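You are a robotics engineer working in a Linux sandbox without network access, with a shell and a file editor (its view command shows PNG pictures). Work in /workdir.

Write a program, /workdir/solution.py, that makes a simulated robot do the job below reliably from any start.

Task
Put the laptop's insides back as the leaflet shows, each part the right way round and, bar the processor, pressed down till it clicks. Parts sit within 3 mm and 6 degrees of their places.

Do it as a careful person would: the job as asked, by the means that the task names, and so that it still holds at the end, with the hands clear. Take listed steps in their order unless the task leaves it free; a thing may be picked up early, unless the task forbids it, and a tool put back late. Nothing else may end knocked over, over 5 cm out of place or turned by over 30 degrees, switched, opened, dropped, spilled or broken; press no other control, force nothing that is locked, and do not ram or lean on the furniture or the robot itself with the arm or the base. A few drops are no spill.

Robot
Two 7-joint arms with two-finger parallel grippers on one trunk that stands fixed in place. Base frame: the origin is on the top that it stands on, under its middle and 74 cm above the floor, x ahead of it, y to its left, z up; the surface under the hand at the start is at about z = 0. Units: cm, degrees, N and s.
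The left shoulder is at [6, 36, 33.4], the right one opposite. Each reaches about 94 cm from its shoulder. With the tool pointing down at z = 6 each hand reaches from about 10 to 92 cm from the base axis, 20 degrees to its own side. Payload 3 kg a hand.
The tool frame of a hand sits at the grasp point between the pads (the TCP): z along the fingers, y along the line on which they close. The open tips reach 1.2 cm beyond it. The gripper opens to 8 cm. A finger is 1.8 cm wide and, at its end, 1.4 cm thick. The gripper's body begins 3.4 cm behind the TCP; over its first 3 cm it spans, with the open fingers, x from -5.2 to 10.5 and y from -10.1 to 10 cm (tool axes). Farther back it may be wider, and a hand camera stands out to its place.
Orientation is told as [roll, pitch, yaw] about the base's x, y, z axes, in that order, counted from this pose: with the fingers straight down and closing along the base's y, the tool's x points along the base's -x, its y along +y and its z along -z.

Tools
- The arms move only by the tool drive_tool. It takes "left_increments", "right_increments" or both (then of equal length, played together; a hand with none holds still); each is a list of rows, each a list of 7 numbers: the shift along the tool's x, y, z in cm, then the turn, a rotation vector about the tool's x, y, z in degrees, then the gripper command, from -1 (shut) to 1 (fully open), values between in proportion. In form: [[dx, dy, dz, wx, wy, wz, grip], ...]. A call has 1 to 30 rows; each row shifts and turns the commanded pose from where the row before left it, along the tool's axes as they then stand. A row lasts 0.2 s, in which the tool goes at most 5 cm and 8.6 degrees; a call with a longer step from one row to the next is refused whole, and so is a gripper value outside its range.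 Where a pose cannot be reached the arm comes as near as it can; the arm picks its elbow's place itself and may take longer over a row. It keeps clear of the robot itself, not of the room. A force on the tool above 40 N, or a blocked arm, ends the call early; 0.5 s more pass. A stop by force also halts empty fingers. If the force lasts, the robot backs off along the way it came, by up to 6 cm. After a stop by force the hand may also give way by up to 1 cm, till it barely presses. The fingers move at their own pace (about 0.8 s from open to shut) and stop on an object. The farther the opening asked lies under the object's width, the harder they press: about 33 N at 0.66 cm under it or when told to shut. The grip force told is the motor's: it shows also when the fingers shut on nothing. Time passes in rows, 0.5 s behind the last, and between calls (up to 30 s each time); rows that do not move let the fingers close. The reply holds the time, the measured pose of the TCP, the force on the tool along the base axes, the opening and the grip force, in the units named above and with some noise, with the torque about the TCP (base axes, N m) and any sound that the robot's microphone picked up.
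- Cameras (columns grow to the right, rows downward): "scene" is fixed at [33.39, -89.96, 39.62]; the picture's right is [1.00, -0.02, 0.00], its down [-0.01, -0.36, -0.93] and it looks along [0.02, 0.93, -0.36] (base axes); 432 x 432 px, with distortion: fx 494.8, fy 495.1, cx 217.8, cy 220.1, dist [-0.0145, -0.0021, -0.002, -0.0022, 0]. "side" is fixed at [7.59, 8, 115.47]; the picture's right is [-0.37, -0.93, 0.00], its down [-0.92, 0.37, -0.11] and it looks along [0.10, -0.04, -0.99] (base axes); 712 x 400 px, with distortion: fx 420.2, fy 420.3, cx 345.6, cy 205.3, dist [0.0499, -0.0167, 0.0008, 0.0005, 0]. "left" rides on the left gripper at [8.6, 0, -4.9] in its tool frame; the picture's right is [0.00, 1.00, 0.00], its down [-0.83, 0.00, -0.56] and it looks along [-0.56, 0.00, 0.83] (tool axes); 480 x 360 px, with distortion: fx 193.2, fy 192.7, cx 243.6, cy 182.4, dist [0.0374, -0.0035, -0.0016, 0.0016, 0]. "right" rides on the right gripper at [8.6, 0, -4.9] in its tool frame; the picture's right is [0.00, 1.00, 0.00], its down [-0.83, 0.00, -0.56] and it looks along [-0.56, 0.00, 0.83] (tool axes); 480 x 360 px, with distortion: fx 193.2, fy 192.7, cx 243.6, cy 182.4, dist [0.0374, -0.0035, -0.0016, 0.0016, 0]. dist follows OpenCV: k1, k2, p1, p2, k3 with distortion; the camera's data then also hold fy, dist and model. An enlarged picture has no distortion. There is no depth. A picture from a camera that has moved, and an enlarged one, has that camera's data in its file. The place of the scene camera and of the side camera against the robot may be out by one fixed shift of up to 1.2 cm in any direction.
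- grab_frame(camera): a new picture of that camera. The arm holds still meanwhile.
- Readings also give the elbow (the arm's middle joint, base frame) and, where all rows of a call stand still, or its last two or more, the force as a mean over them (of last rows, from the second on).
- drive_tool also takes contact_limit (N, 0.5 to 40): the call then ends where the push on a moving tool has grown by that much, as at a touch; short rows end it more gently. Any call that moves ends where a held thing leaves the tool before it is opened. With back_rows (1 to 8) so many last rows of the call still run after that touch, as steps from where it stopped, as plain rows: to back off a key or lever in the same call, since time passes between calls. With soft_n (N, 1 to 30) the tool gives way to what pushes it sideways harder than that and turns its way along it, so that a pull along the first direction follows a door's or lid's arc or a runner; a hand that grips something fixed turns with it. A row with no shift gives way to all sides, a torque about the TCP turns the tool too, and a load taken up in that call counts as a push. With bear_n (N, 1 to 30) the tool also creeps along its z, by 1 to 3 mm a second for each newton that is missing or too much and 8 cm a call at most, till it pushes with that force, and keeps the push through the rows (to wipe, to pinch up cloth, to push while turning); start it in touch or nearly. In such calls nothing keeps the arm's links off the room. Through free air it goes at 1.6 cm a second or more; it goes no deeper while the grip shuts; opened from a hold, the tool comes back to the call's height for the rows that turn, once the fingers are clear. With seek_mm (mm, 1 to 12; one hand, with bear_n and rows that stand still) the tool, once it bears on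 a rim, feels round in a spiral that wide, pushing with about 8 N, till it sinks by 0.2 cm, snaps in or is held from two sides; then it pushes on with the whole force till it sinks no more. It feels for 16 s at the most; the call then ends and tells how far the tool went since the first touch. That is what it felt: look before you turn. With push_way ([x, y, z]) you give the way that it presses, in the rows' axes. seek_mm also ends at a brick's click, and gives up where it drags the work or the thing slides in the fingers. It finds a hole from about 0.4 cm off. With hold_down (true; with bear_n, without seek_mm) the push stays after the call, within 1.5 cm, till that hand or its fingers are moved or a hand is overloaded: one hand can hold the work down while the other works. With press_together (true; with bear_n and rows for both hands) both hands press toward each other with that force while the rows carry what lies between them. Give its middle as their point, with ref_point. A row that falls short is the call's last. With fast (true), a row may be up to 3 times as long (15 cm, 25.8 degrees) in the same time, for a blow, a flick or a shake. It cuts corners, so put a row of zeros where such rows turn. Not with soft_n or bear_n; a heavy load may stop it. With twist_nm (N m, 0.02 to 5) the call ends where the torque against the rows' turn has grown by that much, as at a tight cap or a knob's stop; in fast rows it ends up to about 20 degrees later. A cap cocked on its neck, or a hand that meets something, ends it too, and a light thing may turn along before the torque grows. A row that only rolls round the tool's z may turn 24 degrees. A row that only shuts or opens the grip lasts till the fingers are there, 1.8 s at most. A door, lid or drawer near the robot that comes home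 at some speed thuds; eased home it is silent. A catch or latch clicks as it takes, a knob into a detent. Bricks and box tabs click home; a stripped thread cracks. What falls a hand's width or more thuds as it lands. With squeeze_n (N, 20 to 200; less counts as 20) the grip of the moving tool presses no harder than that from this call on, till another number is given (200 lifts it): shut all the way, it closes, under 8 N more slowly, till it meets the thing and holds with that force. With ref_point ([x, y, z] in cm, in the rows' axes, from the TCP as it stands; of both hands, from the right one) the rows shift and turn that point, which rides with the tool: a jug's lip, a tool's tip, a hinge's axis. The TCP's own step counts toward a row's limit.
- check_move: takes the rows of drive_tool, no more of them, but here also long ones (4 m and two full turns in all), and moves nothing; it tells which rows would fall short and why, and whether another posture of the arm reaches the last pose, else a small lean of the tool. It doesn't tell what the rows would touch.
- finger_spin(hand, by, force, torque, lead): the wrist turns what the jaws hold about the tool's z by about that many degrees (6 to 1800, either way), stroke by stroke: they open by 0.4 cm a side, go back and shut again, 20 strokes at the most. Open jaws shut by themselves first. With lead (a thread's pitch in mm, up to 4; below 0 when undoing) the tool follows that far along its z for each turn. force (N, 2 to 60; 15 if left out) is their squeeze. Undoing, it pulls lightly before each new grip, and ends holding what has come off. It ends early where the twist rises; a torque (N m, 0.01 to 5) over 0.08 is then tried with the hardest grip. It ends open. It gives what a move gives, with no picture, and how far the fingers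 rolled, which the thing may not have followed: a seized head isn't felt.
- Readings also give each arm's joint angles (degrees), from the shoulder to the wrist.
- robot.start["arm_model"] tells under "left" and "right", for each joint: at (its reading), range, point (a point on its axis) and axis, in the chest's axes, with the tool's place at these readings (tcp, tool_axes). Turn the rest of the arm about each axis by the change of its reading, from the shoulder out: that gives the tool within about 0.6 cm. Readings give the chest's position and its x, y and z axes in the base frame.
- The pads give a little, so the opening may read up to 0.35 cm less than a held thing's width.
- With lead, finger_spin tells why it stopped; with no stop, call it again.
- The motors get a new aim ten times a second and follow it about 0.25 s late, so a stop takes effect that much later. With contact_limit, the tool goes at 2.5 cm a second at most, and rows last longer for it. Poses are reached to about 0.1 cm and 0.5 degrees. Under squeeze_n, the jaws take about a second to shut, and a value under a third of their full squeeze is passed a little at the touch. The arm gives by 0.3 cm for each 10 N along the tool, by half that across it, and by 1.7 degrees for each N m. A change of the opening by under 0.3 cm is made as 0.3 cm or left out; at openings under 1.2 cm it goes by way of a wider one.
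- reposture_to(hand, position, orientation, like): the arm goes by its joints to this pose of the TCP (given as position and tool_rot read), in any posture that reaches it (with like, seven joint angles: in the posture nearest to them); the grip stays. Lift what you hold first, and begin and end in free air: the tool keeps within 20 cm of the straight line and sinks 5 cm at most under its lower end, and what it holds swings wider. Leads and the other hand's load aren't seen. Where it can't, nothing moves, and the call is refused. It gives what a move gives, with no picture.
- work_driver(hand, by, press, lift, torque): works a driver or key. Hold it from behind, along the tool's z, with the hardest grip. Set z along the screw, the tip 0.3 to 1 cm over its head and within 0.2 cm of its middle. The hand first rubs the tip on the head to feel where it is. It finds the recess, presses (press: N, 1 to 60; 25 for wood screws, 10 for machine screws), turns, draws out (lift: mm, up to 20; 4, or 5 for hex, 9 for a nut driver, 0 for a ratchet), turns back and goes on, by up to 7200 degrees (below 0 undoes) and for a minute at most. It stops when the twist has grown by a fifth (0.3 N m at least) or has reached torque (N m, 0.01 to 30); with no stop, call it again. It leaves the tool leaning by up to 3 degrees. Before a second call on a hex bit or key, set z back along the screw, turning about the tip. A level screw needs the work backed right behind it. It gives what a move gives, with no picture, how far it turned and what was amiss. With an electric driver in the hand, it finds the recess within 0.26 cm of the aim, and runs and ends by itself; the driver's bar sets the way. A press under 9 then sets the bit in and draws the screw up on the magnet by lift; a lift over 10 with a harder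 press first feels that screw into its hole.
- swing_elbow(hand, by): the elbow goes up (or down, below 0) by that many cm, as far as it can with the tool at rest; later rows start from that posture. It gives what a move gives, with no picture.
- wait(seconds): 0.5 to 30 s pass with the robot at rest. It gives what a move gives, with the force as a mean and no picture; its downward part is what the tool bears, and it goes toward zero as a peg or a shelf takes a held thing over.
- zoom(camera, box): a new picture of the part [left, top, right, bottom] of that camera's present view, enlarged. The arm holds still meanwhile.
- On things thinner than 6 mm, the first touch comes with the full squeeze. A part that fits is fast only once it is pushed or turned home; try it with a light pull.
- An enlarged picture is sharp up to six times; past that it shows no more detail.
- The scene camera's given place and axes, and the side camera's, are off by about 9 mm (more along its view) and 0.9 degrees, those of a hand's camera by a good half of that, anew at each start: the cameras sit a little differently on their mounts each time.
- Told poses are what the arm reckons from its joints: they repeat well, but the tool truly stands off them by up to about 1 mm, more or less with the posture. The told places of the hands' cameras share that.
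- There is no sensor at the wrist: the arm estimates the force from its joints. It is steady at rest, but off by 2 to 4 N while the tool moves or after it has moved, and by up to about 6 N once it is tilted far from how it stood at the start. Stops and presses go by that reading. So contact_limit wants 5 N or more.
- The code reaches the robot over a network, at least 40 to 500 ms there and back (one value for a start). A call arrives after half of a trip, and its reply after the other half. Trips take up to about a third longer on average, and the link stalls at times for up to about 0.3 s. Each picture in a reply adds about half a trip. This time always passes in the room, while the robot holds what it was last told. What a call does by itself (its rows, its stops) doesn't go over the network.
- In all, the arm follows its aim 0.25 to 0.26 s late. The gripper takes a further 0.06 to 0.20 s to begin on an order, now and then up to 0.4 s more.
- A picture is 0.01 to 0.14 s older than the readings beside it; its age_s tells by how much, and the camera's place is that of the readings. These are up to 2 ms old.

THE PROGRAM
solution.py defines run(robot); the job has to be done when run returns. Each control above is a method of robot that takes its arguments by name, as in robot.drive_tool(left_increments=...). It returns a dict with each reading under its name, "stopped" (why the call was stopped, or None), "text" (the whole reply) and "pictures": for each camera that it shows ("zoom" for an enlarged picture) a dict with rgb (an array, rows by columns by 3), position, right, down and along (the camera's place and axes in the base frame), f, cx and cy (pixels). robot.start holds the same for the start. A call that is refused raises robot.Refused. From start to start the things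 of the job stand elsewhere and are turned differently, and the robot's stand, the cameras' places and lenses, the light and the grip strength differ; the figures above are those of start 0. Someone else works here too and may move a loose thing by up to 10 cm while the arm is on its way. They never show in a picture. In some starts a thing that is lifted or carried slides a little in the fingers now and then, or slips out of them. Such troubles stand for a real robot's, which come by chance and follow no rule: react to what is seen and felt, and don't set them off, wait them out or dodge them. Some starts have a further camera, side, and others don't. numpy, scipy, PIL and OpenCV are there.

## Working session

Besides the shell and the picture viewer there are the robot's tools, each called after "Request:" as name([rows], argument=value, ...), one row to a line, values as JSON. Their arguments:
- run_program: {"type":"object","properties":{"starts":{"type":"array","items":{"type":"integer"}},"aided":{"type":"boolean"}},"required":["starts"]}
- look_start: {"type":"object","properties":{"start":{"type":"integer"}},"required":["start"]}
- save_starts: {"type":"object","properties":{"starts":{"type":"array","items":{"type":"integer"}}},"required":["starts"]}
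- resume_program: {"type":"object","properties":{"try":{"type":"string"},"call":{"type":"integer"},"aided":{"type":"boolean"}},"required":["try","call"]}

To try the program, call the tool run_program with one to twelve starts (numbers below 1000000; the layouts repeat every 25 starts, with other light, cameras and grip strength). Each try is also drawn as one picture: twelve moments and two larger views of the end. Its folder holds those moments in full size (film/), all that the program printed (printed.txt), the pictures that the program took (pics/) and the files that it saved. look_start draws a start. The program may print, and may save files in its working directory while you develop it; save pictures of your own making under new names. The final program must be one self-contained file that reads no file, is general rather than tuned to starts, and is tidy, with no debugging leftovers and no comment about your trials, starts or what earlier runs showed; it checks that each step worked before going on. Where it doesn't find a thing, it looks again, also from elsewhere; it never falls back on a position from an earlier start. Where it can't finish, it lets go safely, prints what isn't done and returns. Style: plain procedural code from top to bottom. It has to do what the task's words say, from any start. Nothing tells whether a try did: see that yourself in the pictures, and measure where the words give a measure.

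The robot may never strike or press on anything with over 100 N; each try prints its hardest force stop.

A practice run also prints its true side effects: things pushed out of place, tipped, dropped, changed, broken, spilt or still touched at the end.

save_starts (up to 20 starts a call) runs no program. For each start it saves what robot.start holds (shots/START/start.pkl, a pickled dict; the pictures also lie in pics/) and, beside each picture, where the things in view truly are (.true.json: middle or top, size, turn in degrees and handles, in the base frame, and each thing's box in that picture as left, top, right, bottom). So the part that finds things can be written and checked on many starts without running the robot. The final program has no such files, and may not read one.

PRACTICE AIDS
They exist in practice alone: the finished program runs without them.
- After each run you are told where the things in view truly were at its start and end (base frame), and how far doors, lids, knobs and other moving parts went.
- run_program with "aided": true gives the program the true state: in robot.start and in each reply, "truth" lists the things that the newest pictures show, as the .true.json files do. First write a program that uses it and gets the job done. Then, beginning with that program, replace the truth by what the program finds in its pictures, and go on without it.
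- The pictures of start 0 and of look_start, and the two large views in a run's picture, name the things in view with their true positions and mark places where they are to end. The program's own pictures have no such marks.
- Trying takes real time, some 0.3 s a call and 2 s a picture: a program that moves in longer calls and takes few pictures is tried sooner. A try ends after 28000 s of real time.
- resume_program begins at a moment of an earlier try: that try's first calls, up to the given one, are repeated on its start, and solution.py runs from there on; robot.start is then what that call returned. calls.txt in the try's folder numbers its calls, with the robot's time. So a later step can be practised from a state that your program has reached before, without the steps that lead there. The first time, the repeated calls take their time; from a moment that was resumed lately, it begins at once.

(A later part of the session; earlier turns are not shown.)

Request:
run_program(starts=[621,622,623,624,625,627,628,629,631,632])

```text
start 621: the program ran to its end; ended at 1201 s after 901 calls; force stops 1, the hardest at 40 N; side effects: none; picture: runs/043_start621/film.png
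truly, at the start (base frame, cm): processor middle [5.8, -16.3, 0.2], turned 94.0 degrees; main board middle [51.5, 27.8, 1.6], turned -118.0 degrees; cooling fan middle [34.8, 31.5, 1.3], turned -13.0 degrees; hard drive middle [19.3, 18.6, 0.8], turned -173.0 degrees; flat battery middle [40.1, -51.0, 0.6], turned 149.0 degrees; speaker middle [37.0, -27.5, 1.4], turned -88.0 degrees; speaker middle [38.6, -37.3, 1.1], turned -74.0 degrees; lid hinge middle [51.4, -24.9, 0.8], turned -20.0 degrees; lid hinge middle [51.0, -10.6, 0.6], turned 83.0 degrees; power jack middle [29.0, 26.8, 1.2], turned 117.0 degrees; port board middle [31.4, -41.5, 1.3], turned -90.0 degrees; memory stick middle [24.6, -30.0, 1.0], turned -90.0 degrees; memory stick middle [24.6, -40.2, 1.0], turned -90.0 degrees; radio card middle [31.6, -34.9, 1.0], turned -75.0 degrees; coin cell middle [26.7, -47.7, 0.4], turned -93.0 degrees; heat sink middle [21.7, -9.5, 1.5], turned 48.0 degrees
truly, at the end (base frame, cm): processor middle [42.7, -2.7, 2.3], turned -90.0 degrees; main board middle [41.2, -7.5, 2.4], turned -90.0 degrees; cooling fan middle [38.4, 6.2, 1.9], turned -90.0 degrees; hard drive middle [30.1, 2.1, 1.8], turned -90.0 degrees; flat battery middle [30.1, -10.5, 1.8], turned -90.0 degrees; speaker middle [29.6, -20.3, 1.9], turned -90.0 degrees; speaker middle [29.6, 8.3, 1.9], turned -90.0 degrees; lid hinge middle [45.8, -19.2, 2.0], turned -90.0 degrees; lid hinge middle [45.8, 6.6, 2.0], turned 90.0 degrees; power jack middle [42.0, -20.6, 2.0], turned -88.0 degrees; port board middle [37.2, -20.0, 1.9], turned -90.0 degrees; memory stick middle [44.0, -12.1, 2.3], turned -90.0 degrees; memory stick middle [38.4, -12.1, 2.3], turned -90.0 degrees; radio card middle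 [37.7, -1.5, 2.3], turned -90.0 degrees; coin cell middle [37.6, -6.3, 2.3], turned -77.0 degrees; heat sink middle [42.8, 1.5, 2.5], turned -91.0 degrees
All parts are in place.

start 622: the program ran to its end; ended at 1607 s after 1055 calls; force stops 1, the hardest at 40 N; side effects: none; picture: runs/043_start622/film.png
truly, at the start (base frame, cm): processor middle [19.5, -11.6, 0.2], turned 2.0 degrees; main board middle [51.6, 20.1, 1.6], turned -128.0 degrees; cooling fan middle [9.7, -8.9, 0.6], turned 63.0 degrees; hard drive middle [29.3, 19.1, 1.1], turned 30.0 degrees; flat battery middle [52.8, -54.3, 0.6], turned -149.0 degrees; speaker middle [39.3, -37.5, 1.4], turned -92.0 degrees; speaker middle [40.5, -44.3, 0.8], turned -90.0 degrees; lid hinge middle [55.7, -41.1, 0.6], turned 119.0 degrees; lid hinge middle [28.6, -40.8, 0.8], turned 111.0 degrees; power jack middle [51.8, -7.3, 0.6], turned 161.0 degrees; port board middle [31.8, -51.5, 1.3], turned -86.0 degrees; memory stick middle [24.6, -40.0, 1.0], turned -90.0 degrees; memory stick middle [24.6, -50.2, 1.0], turned -90.0 degrees; radio card middle [31.4, -45.0, 1.0], turned -90.0 degrees; coin cell middle [27.6, -56.5, 0.4], turned -111.0 degrees; heat sink middle [13.0, 18.9, 0.9], turned 138.0 degrees
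truly, at the end (base frame, cm): processor middle [42.8, -12.7, 2.3], turned -90.0 degrees; main board middle [41.2, -17.5, 2.4], turned -90.0 degrees; cooling fan middle [38.4, -3.8, 1.9], turned -90.0 degrees; hard drive middle [30.1, -7.9, 1.8], turned -90.0 degrees; flat battery middle [30.1, -20.5, 1.8], turned -90.0 degrees; speaker middle [29.6, -1.7, 1.9], turned -90.0 degrees; speaker middle [29.6, -30.3, 1.9], turned -90.0 degrees; lid hinge middle [45.8, -3.4, 2.0], turned 90.0 degrees; lid hinge middle [45.8, -29.2, 2.0], turned 89.0 degrees; power jack middle [42.0, -30.6, 2.0], turned -90.0 degrees; port board middle [37.2, -30.0, 1.9], turned -90.0 degrees; memory stick middle [44.1, -22.1, 2.3], turned -90.0 degrees; memory stick middle [38.5, -22.1, 2.3], turned -90.0 degrees; radio card middle [37.6, -11.5, 2.3], turned -90.0 degrees; coin cell middle [37.5, -16.3, 2.3], turned -10.0 degrees; heat sink middle [42.8, -8.5, 2.5], turned -91.0 degrees
All parts are in place.

start 623: the program ran to its end; ended at 1047 s after 808 calls; force stops 0; side effects: none; picture: runs/043_start623/film.png
truly, at the start (base frame, cm): processor middle [50.0, -42.2, 0.9], turned -73.0 degrees; main board middle [53.3, 16.0, 1.5], turned -126.0 degrees; cooling fan middle [10.4, -9.9, 0.6], turned 26.0 degrees; hard drive middle [12.2, -22.3, 0.4], turned 79.0 degrees; flat battery middle [14.3, -60.1, 0.5], turned -1.0 degrees; speaker middle [38.9, -37.5, 1.4], turned -90.0 degrees; speaker middle [38.1, -41.2, 1.0], turned -90.0 degrees; lid hinge middle [50.8, -55.6, 0.8], turned 119.0 degrees; lid hinge middle [12.6, -47.9, 0.6], turned -52.0 degrees; power jack middle [51.8, -11.7, 0.6], turned 42.0 degrees; port board middle [33.3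, -51.6, 1.3], turned -96.0 degrees; memory stick middle [24.6, -40.0, 1.0], turned -90.0 degrees; memory stick middle [24.6, -50.2, 1.0], turned -90.0 degrees; radio card middle [31.4, -45.0, 1.0], turned -90.0 degrees; coin cell middle [37.1, -57.5, 0.4], turned -81.0 degrees; heat sink middle [23.2, 33.7, 0.9], turned -42.0 degrees
truly, at the end (base frame, cm): processor middle [42.8, -12.7, 2.3], turned -89.0 degrees; main board middle [41.2, -17.5, 2.4], turned -90.0 degrees; cooling fan middle [38.4, -3.8, 1.9], turned -90.0 degrees; hard drive middle [30.1, -7.9, 1.8], turned -90.0 degrees; flat battery middle [30.1, -20.5, 1.8], turned -90.0 degrees; speaker middle [29.6, -30.3, 1.9], turned -90.0 degrees; speaker middle [29.6, -1.7, 1.9], turned -90.0 degrees; lid hinge middle [45.8, -29.2, 2.0], turned 90.0 degrees; lid hinge middle [45.8, -3.4, 2.0], turned 90.0 degrees; power jack middle [42.0, -30.6, 2.0], turned -90.0 degrees; port board middle [37.2, -30.0, 1.9], turned -90.0 degrees; memory stick middle [38.4, -22.1, 2.3], turned -90.0 degrees; memory stick middle [44.0, -22.1, 2.3], turned -90.0 degrees; radio card middle [37.7, -11.5, 2.3], turned -90.0 degrees; coin cell middle [37.6, -16.3, 2.3], turned -161.0 degrees; heat sink middle [42.8, -8.5, 2.5], turned -90.0 degrees
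All parts are in place.

start 624: the program ran to its end; ended at 1610 s after 999 calls; force stops 5, the hardest at 40 N; side effects: none; picture: runs/043_start624/film.png
truly, at the start (base frame, cm): processor middle [31.0, -32.7, 1.1], turned 77.0 degrees; main board middle [48.6, 25.3, 1.4], turned 89.0 degrees; cooling fan middle [30.7, 7.8, 1.1], turned 83.0 degrees; hard drive middle [19.1, 22.9, 0.5], turned 165.0 degrees; flat battery middle [47.1, -52.1, 1.2], turned -20.0 degrees; speaker middle [38.9, -37.5, 1.4], turned -90.0 degrees; speaker middle [39.6, -41.1, 1.1], turned -98.0 degrees; lid hinge middle [8.9, -46.9, 0.6], turned 102.0 degrees; lid hinge middle [16.7, -47.5, 0.6], turned 35.0 degrees; power jack middle [58.1, 11.3, 0.6], turned -49.0 degrees; port board middle [31.4, -51.5, 1.3], turned -90.0 degrees; memory stick middle [24.6, -40.0, 1.0], turned -90.0 degrees; memory stick middle [24.6, -50.2, 1.0], turned -90.0 degrees; radio card middle [31.3, -44.2, 1.0], turned -90.0 degrees; coin cell middle [34.6, -56.5, 0.4], turned -113.0 degrees; heat sink middle [22.9, -8.5, 0.9], turned 93.0 degrees
truly, at the end (base frame, cm): processor middle [42.7, -12.7, 2.3], turned -90.0 degrees; main board middle [41.2, -17.5, 2.4], turned -90.0 degrees; cooling fan middle [38.4, -3.8, 1.9], turned -90.0 degrees; hard drive middle [30.1, -7.9, 1.8], turned -90.0 degrees; flat battery middle [30.1, -20.5, 1.8], turned -90.0 degrees; speaker middle [29.6, -1.7, 1.9], turned -90.0 degrees; speaker middle [29.6, -30.3, 1.9], turned 90.0 degrees; lid hinge middle [45.8, -3.4, 2.0], turned -90.0 degrees; lid hinge middle [45.8, -29.2, 2.0], turned -90.0 degrees; power jack middle [42.0, -30.6, 2.0], turned -90.0 degrees; port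 board middle [37.2, -30.0, 1.9], turned -90.0 degrees; memory stick middle [44.0, -22.1, 2.3], turned -90.0 degrees; memory stick middle [38.4, -22.1, 2.3], turned -90.0 degrees; radio card middle [37.7, -11.5, 2.3], turned -90.0 degrees; coin cell middle [37.6, -16.3, 2.3], turned -63.0 degrees; heat sink middle [42.8, -8.5, 2.5], turned -90.0 degrees
All parts are in place.

start 625: the program ran to its end; ended at 1383 s after 842 calls; force stops 0; side effects: none; picture: runs/043_start625/film.png
truly, at the start (base frame, cm): processor middle [22.9, -0.1, 0.8], turned -69.0 degrees; main board middle [55.4, 33.0, 1.4], turned -177.0 degrees; cooling fan middle [24.3, 43.0, 1.2], turned 67.0 degrees; hard drive middle [12.0, 21.6, 0.4], turned -71.0 degrees; flat battery middle [46.4, -33.1, 1.1], turned 103.0 degrees; speaker middle [37.6, -19.4, 0.8], turned -97.0 degrees; speaker middle [38.9, -22.7, 1.4], turned -90.0 degrees; lid hinge middle [29.0, -22.0, 0.8], turned 137.0 degrees; lid hinge middle [39.0, -44.3, 0.6], turned -171.0 degrees; power jack middle [42.0, 20.9, 1.6], turned -178.0 degrees; port board middle [33.3, -31.7, 1.3], turned -97.0 degrees; memory stick middle [24.6, -20.0, 1.0], turned -90.0 degrees; memory stick middle [24.6, -30.2, 1.0], turned -90.0 degrees; radio card middle [31.4, -25.0, 1.0], turned -90.0 degrees; coin cell middle [34.8, -36.7, 0.4], turned -94.0 degrees; heat sink middle [36.2, 52.3, 1.0], turned -142.0 degrees
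truly, at the end (base frame, cm): processor middle [42.8, 7.3, 2.3], turned -89.0 degrees; main board middle [41.2, 2.5, 2.4], turned -90.0 degrees; cooling fan middle [38.4, 16.2, 1.9], turned -90.0 degrees; hard drive middle [30.1, 12.1, 1.8], turned -90.0 degrees; flat battery middle [30.1, -0.5, 1.8], turned -90.0 degrees; speaker middle [29.6, 18.3, 1.9], turned -90.0 degrees; speaker middle [29.6, -10.3, 1.9], turned -90.0 degrees; lid hinge middle [45.8, 16.6, 2.0], turned 90.0 degrees; lid hinge middle [45.8, -9.2, 2.0], turned 90.0 degrees; power jack middle [42.0, -10.6, 2.0], turned -90.0 degrees; port board middle [37.2, -10.0, 1.9], turned -90.0 degrees; memory stick middle [44.1, -2.1, 2.3], turned -90.0 degrees; memory stick middle [38.5, -2.1, 2.3], turned -90.0 degrees; radio card middle [37.6, 8.5, 2.3], turned -90.0 degrees; coin cell middle [37.5, 3.7, 2.3], turned 107.0 degrees; heat sink middle [42.8, 11.5, 2.5], turned -91.0 degrees
All parts are in place.

start 627: the program ran to its end; ended at 1677 s after 1126 calls; force stops 3, the hardest at 40 N; side effects: none; picture: runs/043_start627/film.png
truly, at the start (base frame, cm): processor middle [42.4, -31.4, 1.0], turned 97.0 degrees; main board middle [46.9, 18.1, 1.7], turned 108.0 degrees; cooling fan middle [17.5, -25.0, 0.6], turned -175.0 degrees; hard drive middle [12.7, -6.2, 0.4], turned -62.0 degrees; flat battery middle [50.2, -40.8, 1.2], turned 92.0 degrees; speaker middle [38.9, -37.5, 1.4], turned -90.0 degrees; speaker middle [40.7, -46.5, 0.8], turned -100.0 degrees; lid hinge middle [14.8, -57.2, 0.6], turned -54.0 degrees; lid hinge middle [25.3, -56.8, 0.8], turned -152.0 degrees; power jack middle [19.4, -0.9, 0.6], turned -92.0 degrees; port board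 middle [40.3, -54.6, 1.3], turned -105.0 degrees; memory stick middle [24.6, -40.0, 1.0], turned -90.0 degrees; memory stick middle [24.6, -50.2, 1.0], turned -90.0 degrees; radio card middle [31.5, -43.6, 0.9], turned -95.0 degrees; coin cell middle [33.1, -55.2, 0.4], turned -83.0 degrees; heat sink middle [19.0, 28.7, 0.9], turned 11.0 degrees
truly, at the end (base frame, cm): processor middle [42.8, -12.7, 2.3], turned -90.0 degrees; main board middle [41.2, -17.5, 2.4], turned -90.0 degrees; cooling fan middle [38.4, -3.8, 1.9], turned -90.0 degrees; hard drive middle [30.1, -7.9, 1.8], turned -90.0 degrees; flat battery middle [30.1, -20.5, 1.8], turned -90.0 degrees; speaker middle [29.6, -1.7, 1.9], turned 90.0 degrees; speaker middle [29.6, -30.3, 1.9], turned -90.0 degrees; lid hinge middle [45.8, -3.4, 2.0], turned 90.0 degrees; lid hinge middle [45.8, -29.2, 2.0], turned -90.0 degrees; power jack middle [42.0, -30.6, 2.0], turned -91.0 degrees; port board middle [37.2, -30.0, 1.9], turned -90.0 degrees; memory stick middle [44.1, -22.1, 2.3], turned -90.0 degrees; memory stick middle [38.5, -22.1, 2.3], turned -90.0 degrees; radio card middle [37.7, -11.5, 2.3], turned -90.0 degrees; coin cell middle [37.6, -16.3, 2.3], turned 124.0 degrees; heat sink middle [42.8, -8.5, 2.5], turned -91.0 degrees
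All parts are in place.

start 628: the program ran to its end; ended at 2655 s after 4042 calls; force stops 2, the hardest at 40 N; side effects: none; picture: runs/043_start628/film.png
truly, at the start (base frame, cm): processor middle [41.5, -10.5, 1.1], turned 5.0 degrees; main board middle [50.6, 16.9, 1.7], turned 14.0 degrees; cooling fan middle [17.0, -20.4, 0.6], turned 120.0 degrees; hard drive middle [20.4, -6.9, 0.9], turned -59.0 degrees; flat battery middle [51.0, -51.1, 1.0], turned -88.0 degrees; speaker middle [38.9, -37.5, 1.4], turned -90.0 degrees; speaker middle [39.7, -42.6, 1.4], turned -86.0 degrees; lid hinge middle [43.8, -49.8, 1.2], turned 166.0 degrees; lid hinge middle [17.6, -50.1, 0.6], turned -137.0 degrees; power jack middle [17.1, 16.2, 0.6], turned -128.0 degrees; port board middle [30.6, -51.5, 1.3], turned -89.0 degrees; memory stick middle [24.6, -40.0, 1.0], turned -90.0 degrees; memory stick middle [24.6, -50.2, 1.0], turned -90.0 degrees; radio card middle [38.1, -49.0, 1.0], turned -106.0 degrees; coin cell middle [31.6, -56.1, 0.9], turned -84.0 degrees; heat sink middle [16.2, 5.9, 0.9], turned -54.0 degrees
truly, at the end (base frame, cm): processor middle [42.8, -12.7, 2.3], turned -90.0 degrees; main board middle [41.2, -17.5, 2.4], turned -90.0 degrees; cooling fan middle [38.4, -3.8, 1.9], turned -90.0 degrees; hard drive middle [20.4, -6.9, 0.9], turned -59.0 degrees; flat battery middle [51.0, -51.1, 1.0], turned -88.0 degrees; speaker middle [38.9, -37.5, 1.4], turned -90.0 degrees; speaker middle [39.7, -42.6, 1.4], turned -86.0 degrees; lid hinge middle [43.8, -49.8, 1.2], turned 166.0 degrees; lid hinge middle [17.6, -50.1, 0.6], turned -137.0 degrees; power jack middle [17.1, 16.2, 0.6], turned -128.0 degrees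; port board middle [30.6, -51.5, 1.3], turned -89.0 degrees; memory stick middle [24.6, -40.0, 1.0], turned -90.0 degrees; memory stick middle [24.6, -50.2, 1.0], turned -90.0 degrees; radio card middle [38.1, -49.0, 1.0], turned -106.0 degrees; coin cell middle [31.6, -56.1, 0.9], turned -84.0 degrees; heat sink middle [42.8, -8.5, 2.5], turned -90.0 degrees
Stopped: the coin cell was not found
Stopped: the right hand cannot get into free air
Not done: coin cell, radio card, memory stick, memory stick, lid hinge, lid hinge, port board, power jack, speaker, speaker, flat battery, hard drive

start 629: the program ran to its end; ended at 1433 s after 995 calls; force stops 2, the hardest at 40 N; side effects: none; picture: runs/043_start629/film.png
truly, at the start (base frame, cm): processor middle [25.6, -20.7, 1.1], turned -116.0 degrees; main board middle [51.0, 31.4, 1.6], turned -96.0 degrees; cooling fan middle [21.2, -12.4, 1.1], turned 64.0 degrees; hard drive middle [22.2, 27.0, 1.0], turned 29.0 degrees; flat battery middle [52.7, -42.3, 1.0], turned -59.0 degrees; speaker middle [38.9, -27.5, 1.4], turned -90.0 degrees; speaker middle [38.8, -34.5, 0.8], turned -92.0 degrees; lid hinge middle [47.9, -29.9, 1.4], turned 10.0 degrees; lid hinge middle [32.2, -30.0, 1.3], turned -157.0 degrees; power jack middle [30.3, 17.8, 0.8], turned -32.0 degrees; port board middle [31.4, -41.5, 1.3], turned -90.0 degrees; memory stick middle [24.6, -30.0, 1.0], turned -90.0 degrees; memory stick middle [24.6, -40.2, 1.0], turned -90.0 degrees; radio card middle [31.4, -35.0, 1.0], turned -90.0 degrees; coin cell middle [35.9, -47.3, 0.4], turned -72.0 degrees; heat sink middle [14.7, 1.6, 0.9], turned 57.0 degrees
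truly, at the end (base frame, cm): processor middle [42.8, -2.7, 2.3], turned -89.0 degrees; main board middle [41.2, -7.5, 2.4], turned -90.0 degrees; cooling fan middle [38.4, 6.2, 1.9], turned -90.0 degrees; hard drive middle [30.1, 2.1, 1.8], turned -90.0 degrees; flat battery middle [30.1, -10.5, 1.8], turned -90.0 degrees; speaker middle [29.6, -20.3, 1.9], turned -90.0 degrees; speaker middle [29.6, 8.3, 1.9], turned -90.0 degrees; lid hinge middle [45.8, 6.6, 2.0], turned 90.0 degrees; lid hinge middle [45.8, -19.2, 2.0], turned -90.0 degrees; power jack middle [42.0, -20.6, 2.0], turned -90.0 degrees; port board middle [37.2, -20.0, 1.9], turned -90.0 degrees; memory stick middle [44.0, -12.1, 2.3], turned -90.0 degrees; memory stick middle [38.4, -12.1, 2.3], turned -90.0 degrees; radio card middle [37.7, -1.5, 2.3], turned -90.0 degrees; coin cell middle [37.6, -6.3, 2.3], turned -86.0 degrees; heat sink middle [42.8, 1.4, 2.5], turned -91.0 degrees
All parts are in place.

start 631: the program ran to its end; ended at 1306 s after 969 calls; force stops 1, the hardest at 40 N; side effects: none; picture: runs/043_start631/film.png
truly, at the start (base frame, cm): processor middle [22.6, -23.1, 0.8], turned -50.0 degrees; main board middle [48.7, 16.3, 1.7], turned 134.0 degrees; cooling fan middle [24.4, 16.1, 1.4], turned 175.0 degrees; hard drive middle [14.2, -17.3, 0.4], turned -109.0 degrees; flat battery middle [58.6, -46.7, 0.5], turned 96.0 degrees; speaker middle [37.3, -39.2, 1.0], turned -86.0 degrees; speaker middle [38.9, -42.7, 1.4], turned -90.0 degrees; lid hinge middle [50.8, -20.9, 0.6], turned 28.0 degrees; lid hinge middle [8.9, -51.3, 0.6], turned -13.0 degrees; power jack middle [25.1, 23.2, 0.8], turned 85.0 degrees; port board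 middle [31.4, -51.5, 1.3], turned -90.0 degrees; memory stick middle [24.6, -40.0, 1.0], turned -90.0 degrees; memory stick middle [24.6, -50.2, 1.0], turned -90.0 degrees; radio card middle [37.7, -49.1, 1.0], turned -115.0 degrees; coin cell middle [28.1, -57.0, 0.4], turned -92.0 degrees; heat sink middle [16.8, 6.9, 1.1], turned 16.0 degrees
truly, at the end (base frame, cm): processor middle [42.8, -12.7, 2.3], turned -90.0 degrees; main board middle [41.2, -17.5, 2.4], turned -90.0 degrees; cooling fan middle [38.4, -3.8, 1.9], turned -90.0 degrees; hard drive middle [30.1, -7.9, 1.8], turned -90.0 degrees; flat battery middle [30.1, -20.5, 1.8], turned -90.0 degrees; speaker middle [29.6, -30.3, 1.9], turned 90.0 degrees; speaker middle [29.6, -1.7, 1.9], turned -90.0 degrees; lid hinge middle [45.8, -3.4, 2.0], turned 90.0 degrees; lid hinge middle [45.8, -29.2, 2.0], turned 90.0 degrees; power jack middle [42.0, -30.6, 2.0], turned -90.0 degrees; port board middle [37.2, -30.0, 1.9], turned -90.0 degrees; memory stick middle [38.5, -22.1, 2.3], turned -90.0 degrees; memory stick middle [44.1, -22.1, 2.3], turned -90.0 degrees; radio card middle [37.7, -11.5, 2.3], turned -90.0 degrees; coin cell middle [37.6, -16.3, 2.3], turned 36.0 degrees; heat sink middle [42.8, -8.5, 2.5], turned -91.0 degrees
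All parts are in place.

start 632: the program ran to its end; ended at 1198 s after 918 calls; force stops 1, the hardest at 40 N; side effects: none; picture: runs/043_start632/film.png
truly, at the start (base frame, cm): processor middle [53.1, -38.4, 0.3], turned -61.0 degrees; main board middle [45.9, 23.5, 1.7], turned -90.0 degrees; cooling fan middle [20.3, 18.8, 1.0], turned 148.0 degrees; hard drive middle [9.6, 21.2, 0.4], turned 20.0 degrees; flat battery middle [41.8, -53.8, 0.5], turned -166.0 degrees; speaker middle [38.9, -27.5, 1.4], turned -90.0 degrees; speaker middle [39.8, -34.4, 0.8], turned -96.0 degrees; lid hinge middle [18.7, -17.5, 0.6], turned 128.0 degrees; lid hinge middle [49.8, -37.5, 1.4], turned 87.0 degrees; power jack middle [61.4, 25.1, 0.6], turned 32.0 degrees; port board middle [31.4, -41.5, 1.3], turned -90.0 degrees; memory stick middle [24.6, -30.0, 1.0], turned -90.0 degrees; memory stick middle [24.6, -40.2, 1.0], turned -90.0 degrees; radio card middle [31.7, -35.1, 1.0], turned -95.0 degrees; coin cell middle [32.9, -46.8, 0.7], turned -85.0 degrees; heat sink middle [35.1, 21.7, 1.4], turned -90.0 degrees
truly, at the end (base frame, cm): processor middle [42.8, -2.7, 2.3], turned -90.0 degrees; main board middle [41.2, -7.5, 2.4], turned -90.0 degrees; cooling fan middle [38.4, 6.2, 1.9], turned -90.0 degrees; hard drive middle [30.1, 2.1, 1.8], turned -90.0 degrees; flat battery middle [30.1, -10.5, 1.8], turned -90.0 degrees; speaker middle [29.6, 8.3, 1.9], turned -90.0 degrees; speaker middle [29.6, -20.3, 1.9], turned -90.0 degrees; lid hinge middle [45.8, -19.2, 2.0], turned -90.0 degrees; lid hinge middle [45.8, 6.6, 2.0], turned 90.0 degrees; power jack middle [42.0, -20.6, 2.0], turned -91.0 degrees; port board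 middle [37.2, -20.0, 1.9], turned -90.0 degrees; memory stick middle [44.1, -12.1, 2.3], turned -90.0 degrees; memory stick middle [38.5, -12.1, 2.3], turned -90.0 degrees; radio card middle [37.7, -1.5, 2.3], turned -90.0 degrees; coin cell middle [37.6, -6.3, 2.3], turned -127.0 degrees; heat sink middle [42.8, 1.5, 2.5], turned -91.0 degrees
All parts are in place.
```

```bash
cd /workdir; cp solution.py old/solution_1840.py; awk '{print $4}' runs/043_start628/calls.txt | uniq -c | awk '{n+=$1; print n, $0}' | tail -40; ls runs/043_start628/pics | sort -n | tail -4; grep -n -B32 -A12 "cannot get into free air" src/*.py
```

```text
3951       1 drive_tool
3956       5 check_move
3957       1 swing_elbow
3958       1 drive_tool
3963       5 check_move
3964       1 swing_elbow
3965       1 drive_tool
3970       5 check_move
3971       1 swing_elbow
3972       1 drive_tool
3977       5 check_move
3978       1 swing_elbow
3979       1 drive_tool
3984       5 check_move
3985       1 swing_elbow
3986       1 drive_tool
3991       5 check_move
3992       1 swing_elbow
3993       1 drive_tool
3998       5 check_move
3999       1 swing_elbow
4000       1 drive_tool
4005       5 check_move
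4006       1 swing_elbow
4007       1 drive_tool
4012       5 check_move
4013       1 swing_elbow
4014       1 drive_tool
4019       5 check_move
4020       1 swing_elbow
4021       1 drive_tool
4026       5 check_move
4027       1 swing_elbow
4028       1 drive_tool
4033       5 check_move
4034       1 swing_elbow
4035       1 drive_tool
4040       5 check_move
4041       1 swing_elbow
4042       1 drive_tool
1015_zoom.json
1015_zoom.png
1018_zoom.json
1018_zoom.png
src/e_room.py-109-
src/e_room.py-110-def raised(pose, by):
src/e_room.py-111-    return shift(z=by) @ pose
src/e_room.py-112-
src/e_room.py-113-
src/e_room.py-114-def arrived(hand, goal):
src/e_room.py-115-    distance, angle = gap(tool_pose(hand), goal)
src/e_room.py-116-    return distance < 0.7 and angle < 3
src/e_room.py-117-
src/e_room.py-118-
src/e_room.py-119-def clear_ways(hand, goal, roll, maps):
src/e_room.py-120-    """Ways to above the goal that keep clear of all that is known and stay as low as they can: one in each band of x."""
src/e_room.py-121-    start, points = tool_pose(hand), outer_points(hand)
src/e_room.py-122-    if room_below(maps.wide, raised(start, 4), points) < 0:
src/e_room.py-123-        steps = [shift(*apply(turn(z=angle), [1.5, 0, 1])) @ start for angle in range(0, 360, 45)]
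src/e_room.py-124-        start = max(steps, key=lambda pose: room_below(maps.wide, pose, points))
src/e_room.py-125-    for lowest, band in [(3, (-9, 90)), (3, (22, 52)), (3, (30, 45)), (3, (36, 38)), (17, (36, 38))]:
src/e_room.py-126-        way = way_across(hand, start, goal, roll, band)
src/e_room.py-127-        lifts = np.array([max(0, lowest - pose[2, 3], 1.9 - room_below(maps.wide, pose, points)) for pose in way])
src/e_room.py-128-        steps = np.abs(np.subtract.outer(*[np.arange(len(way))] * 2))
src/e_room.py-129-        lifts = np.max(lifts - 2.5 * np.maximum(steps - 1, 0), axis=1)
src/e_room.py-130-        if lifts.max() < 26:
src/e_room.py-131-            yield [raised(pose, lift) for pose, lift in zip(way, lifts)]
src/e_room.py-132-
src/e_room.py-133-
src/e_room.py-134-def stretch(hand, maps):
src/e_room.py-135-    """Takes the hand into free air and the arm into its easiest posture."""
src/e_room.py-136-    free = pointing((40, 28 * SIDE[hand], 32), 0)
src/e_room.py-137-    joints = posture(hand, free).joints
src/e_room.py-138-    call("swing_elbow", hand=hand, by=25)
src/e_room.py-139-    way = next(clear_ways(hand, free, joints[6], maps), None)
src/e_room.py-140-    if way is None or drive(hand, *way, free) or gap(tool_pose(hand), free)[0] > 12:
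src/e_room.py:141:        raise Trouble(f"the {hand} hand cannot get into free air")
src/e_room.py-142-    try:
src/e_room.py-143-        call("reposture_to", hand=hand, position=free[:3, 3].tolist(), orientation=[0, 0, 0], like=joints.tolist())
src/e_room.py-144-    except ROBOT.api.Refused:
src/e_room.py-145-        raise Trouble(f"the {hand} arm cannot take up its posture")
src/e_room.py-146-
src/e_room.py-147-
src/e_room.py-148-def travel(hand, goal, maps=None, onward=()):
src/e_room.py-149-    """Goes up, across and down to the goal, if the arm can go on from there to the onward poses."""
src/e_room.py-150-    maps, stance = maps or height_maps(), posture(hand, goal)
src/e_room.py-151-    if stance is None:
src/e_room.py-152-        raise Trouble(f"the {hand} hand cannot reach {goal[:3, 3].round()}")
src/e_room.py-153-    for stretched in (False, True):
```

View /workdir/runs/043_start628/film.png

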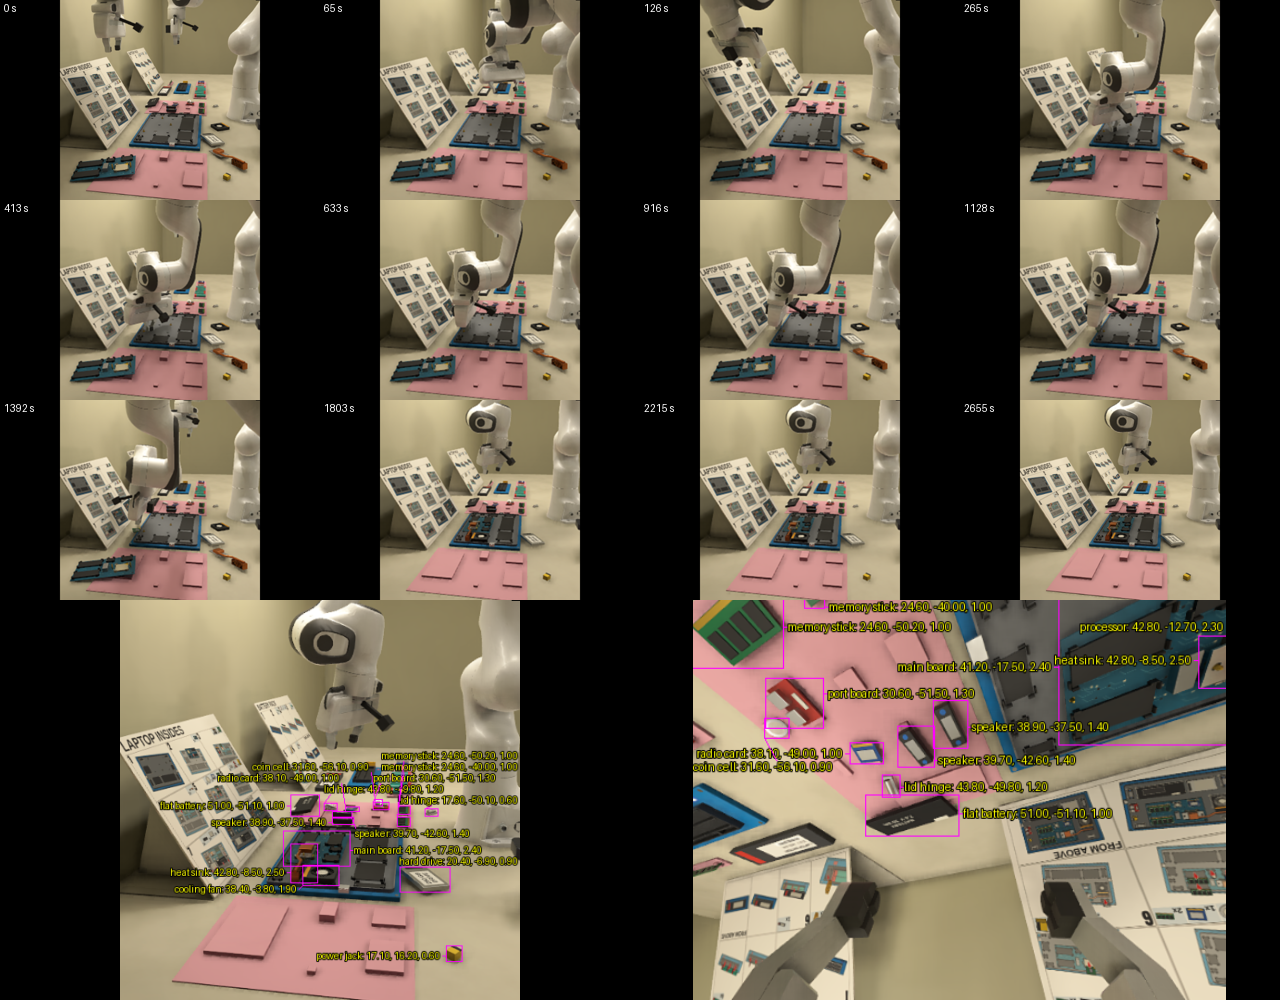

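```bash
cd /workdir && cmp solution.py runs/043_start632/solution.py && echo "same as tested"; grep -cE "open\(|pickle|truth|traceback" solution.py
```

```text
same as tested
0
```

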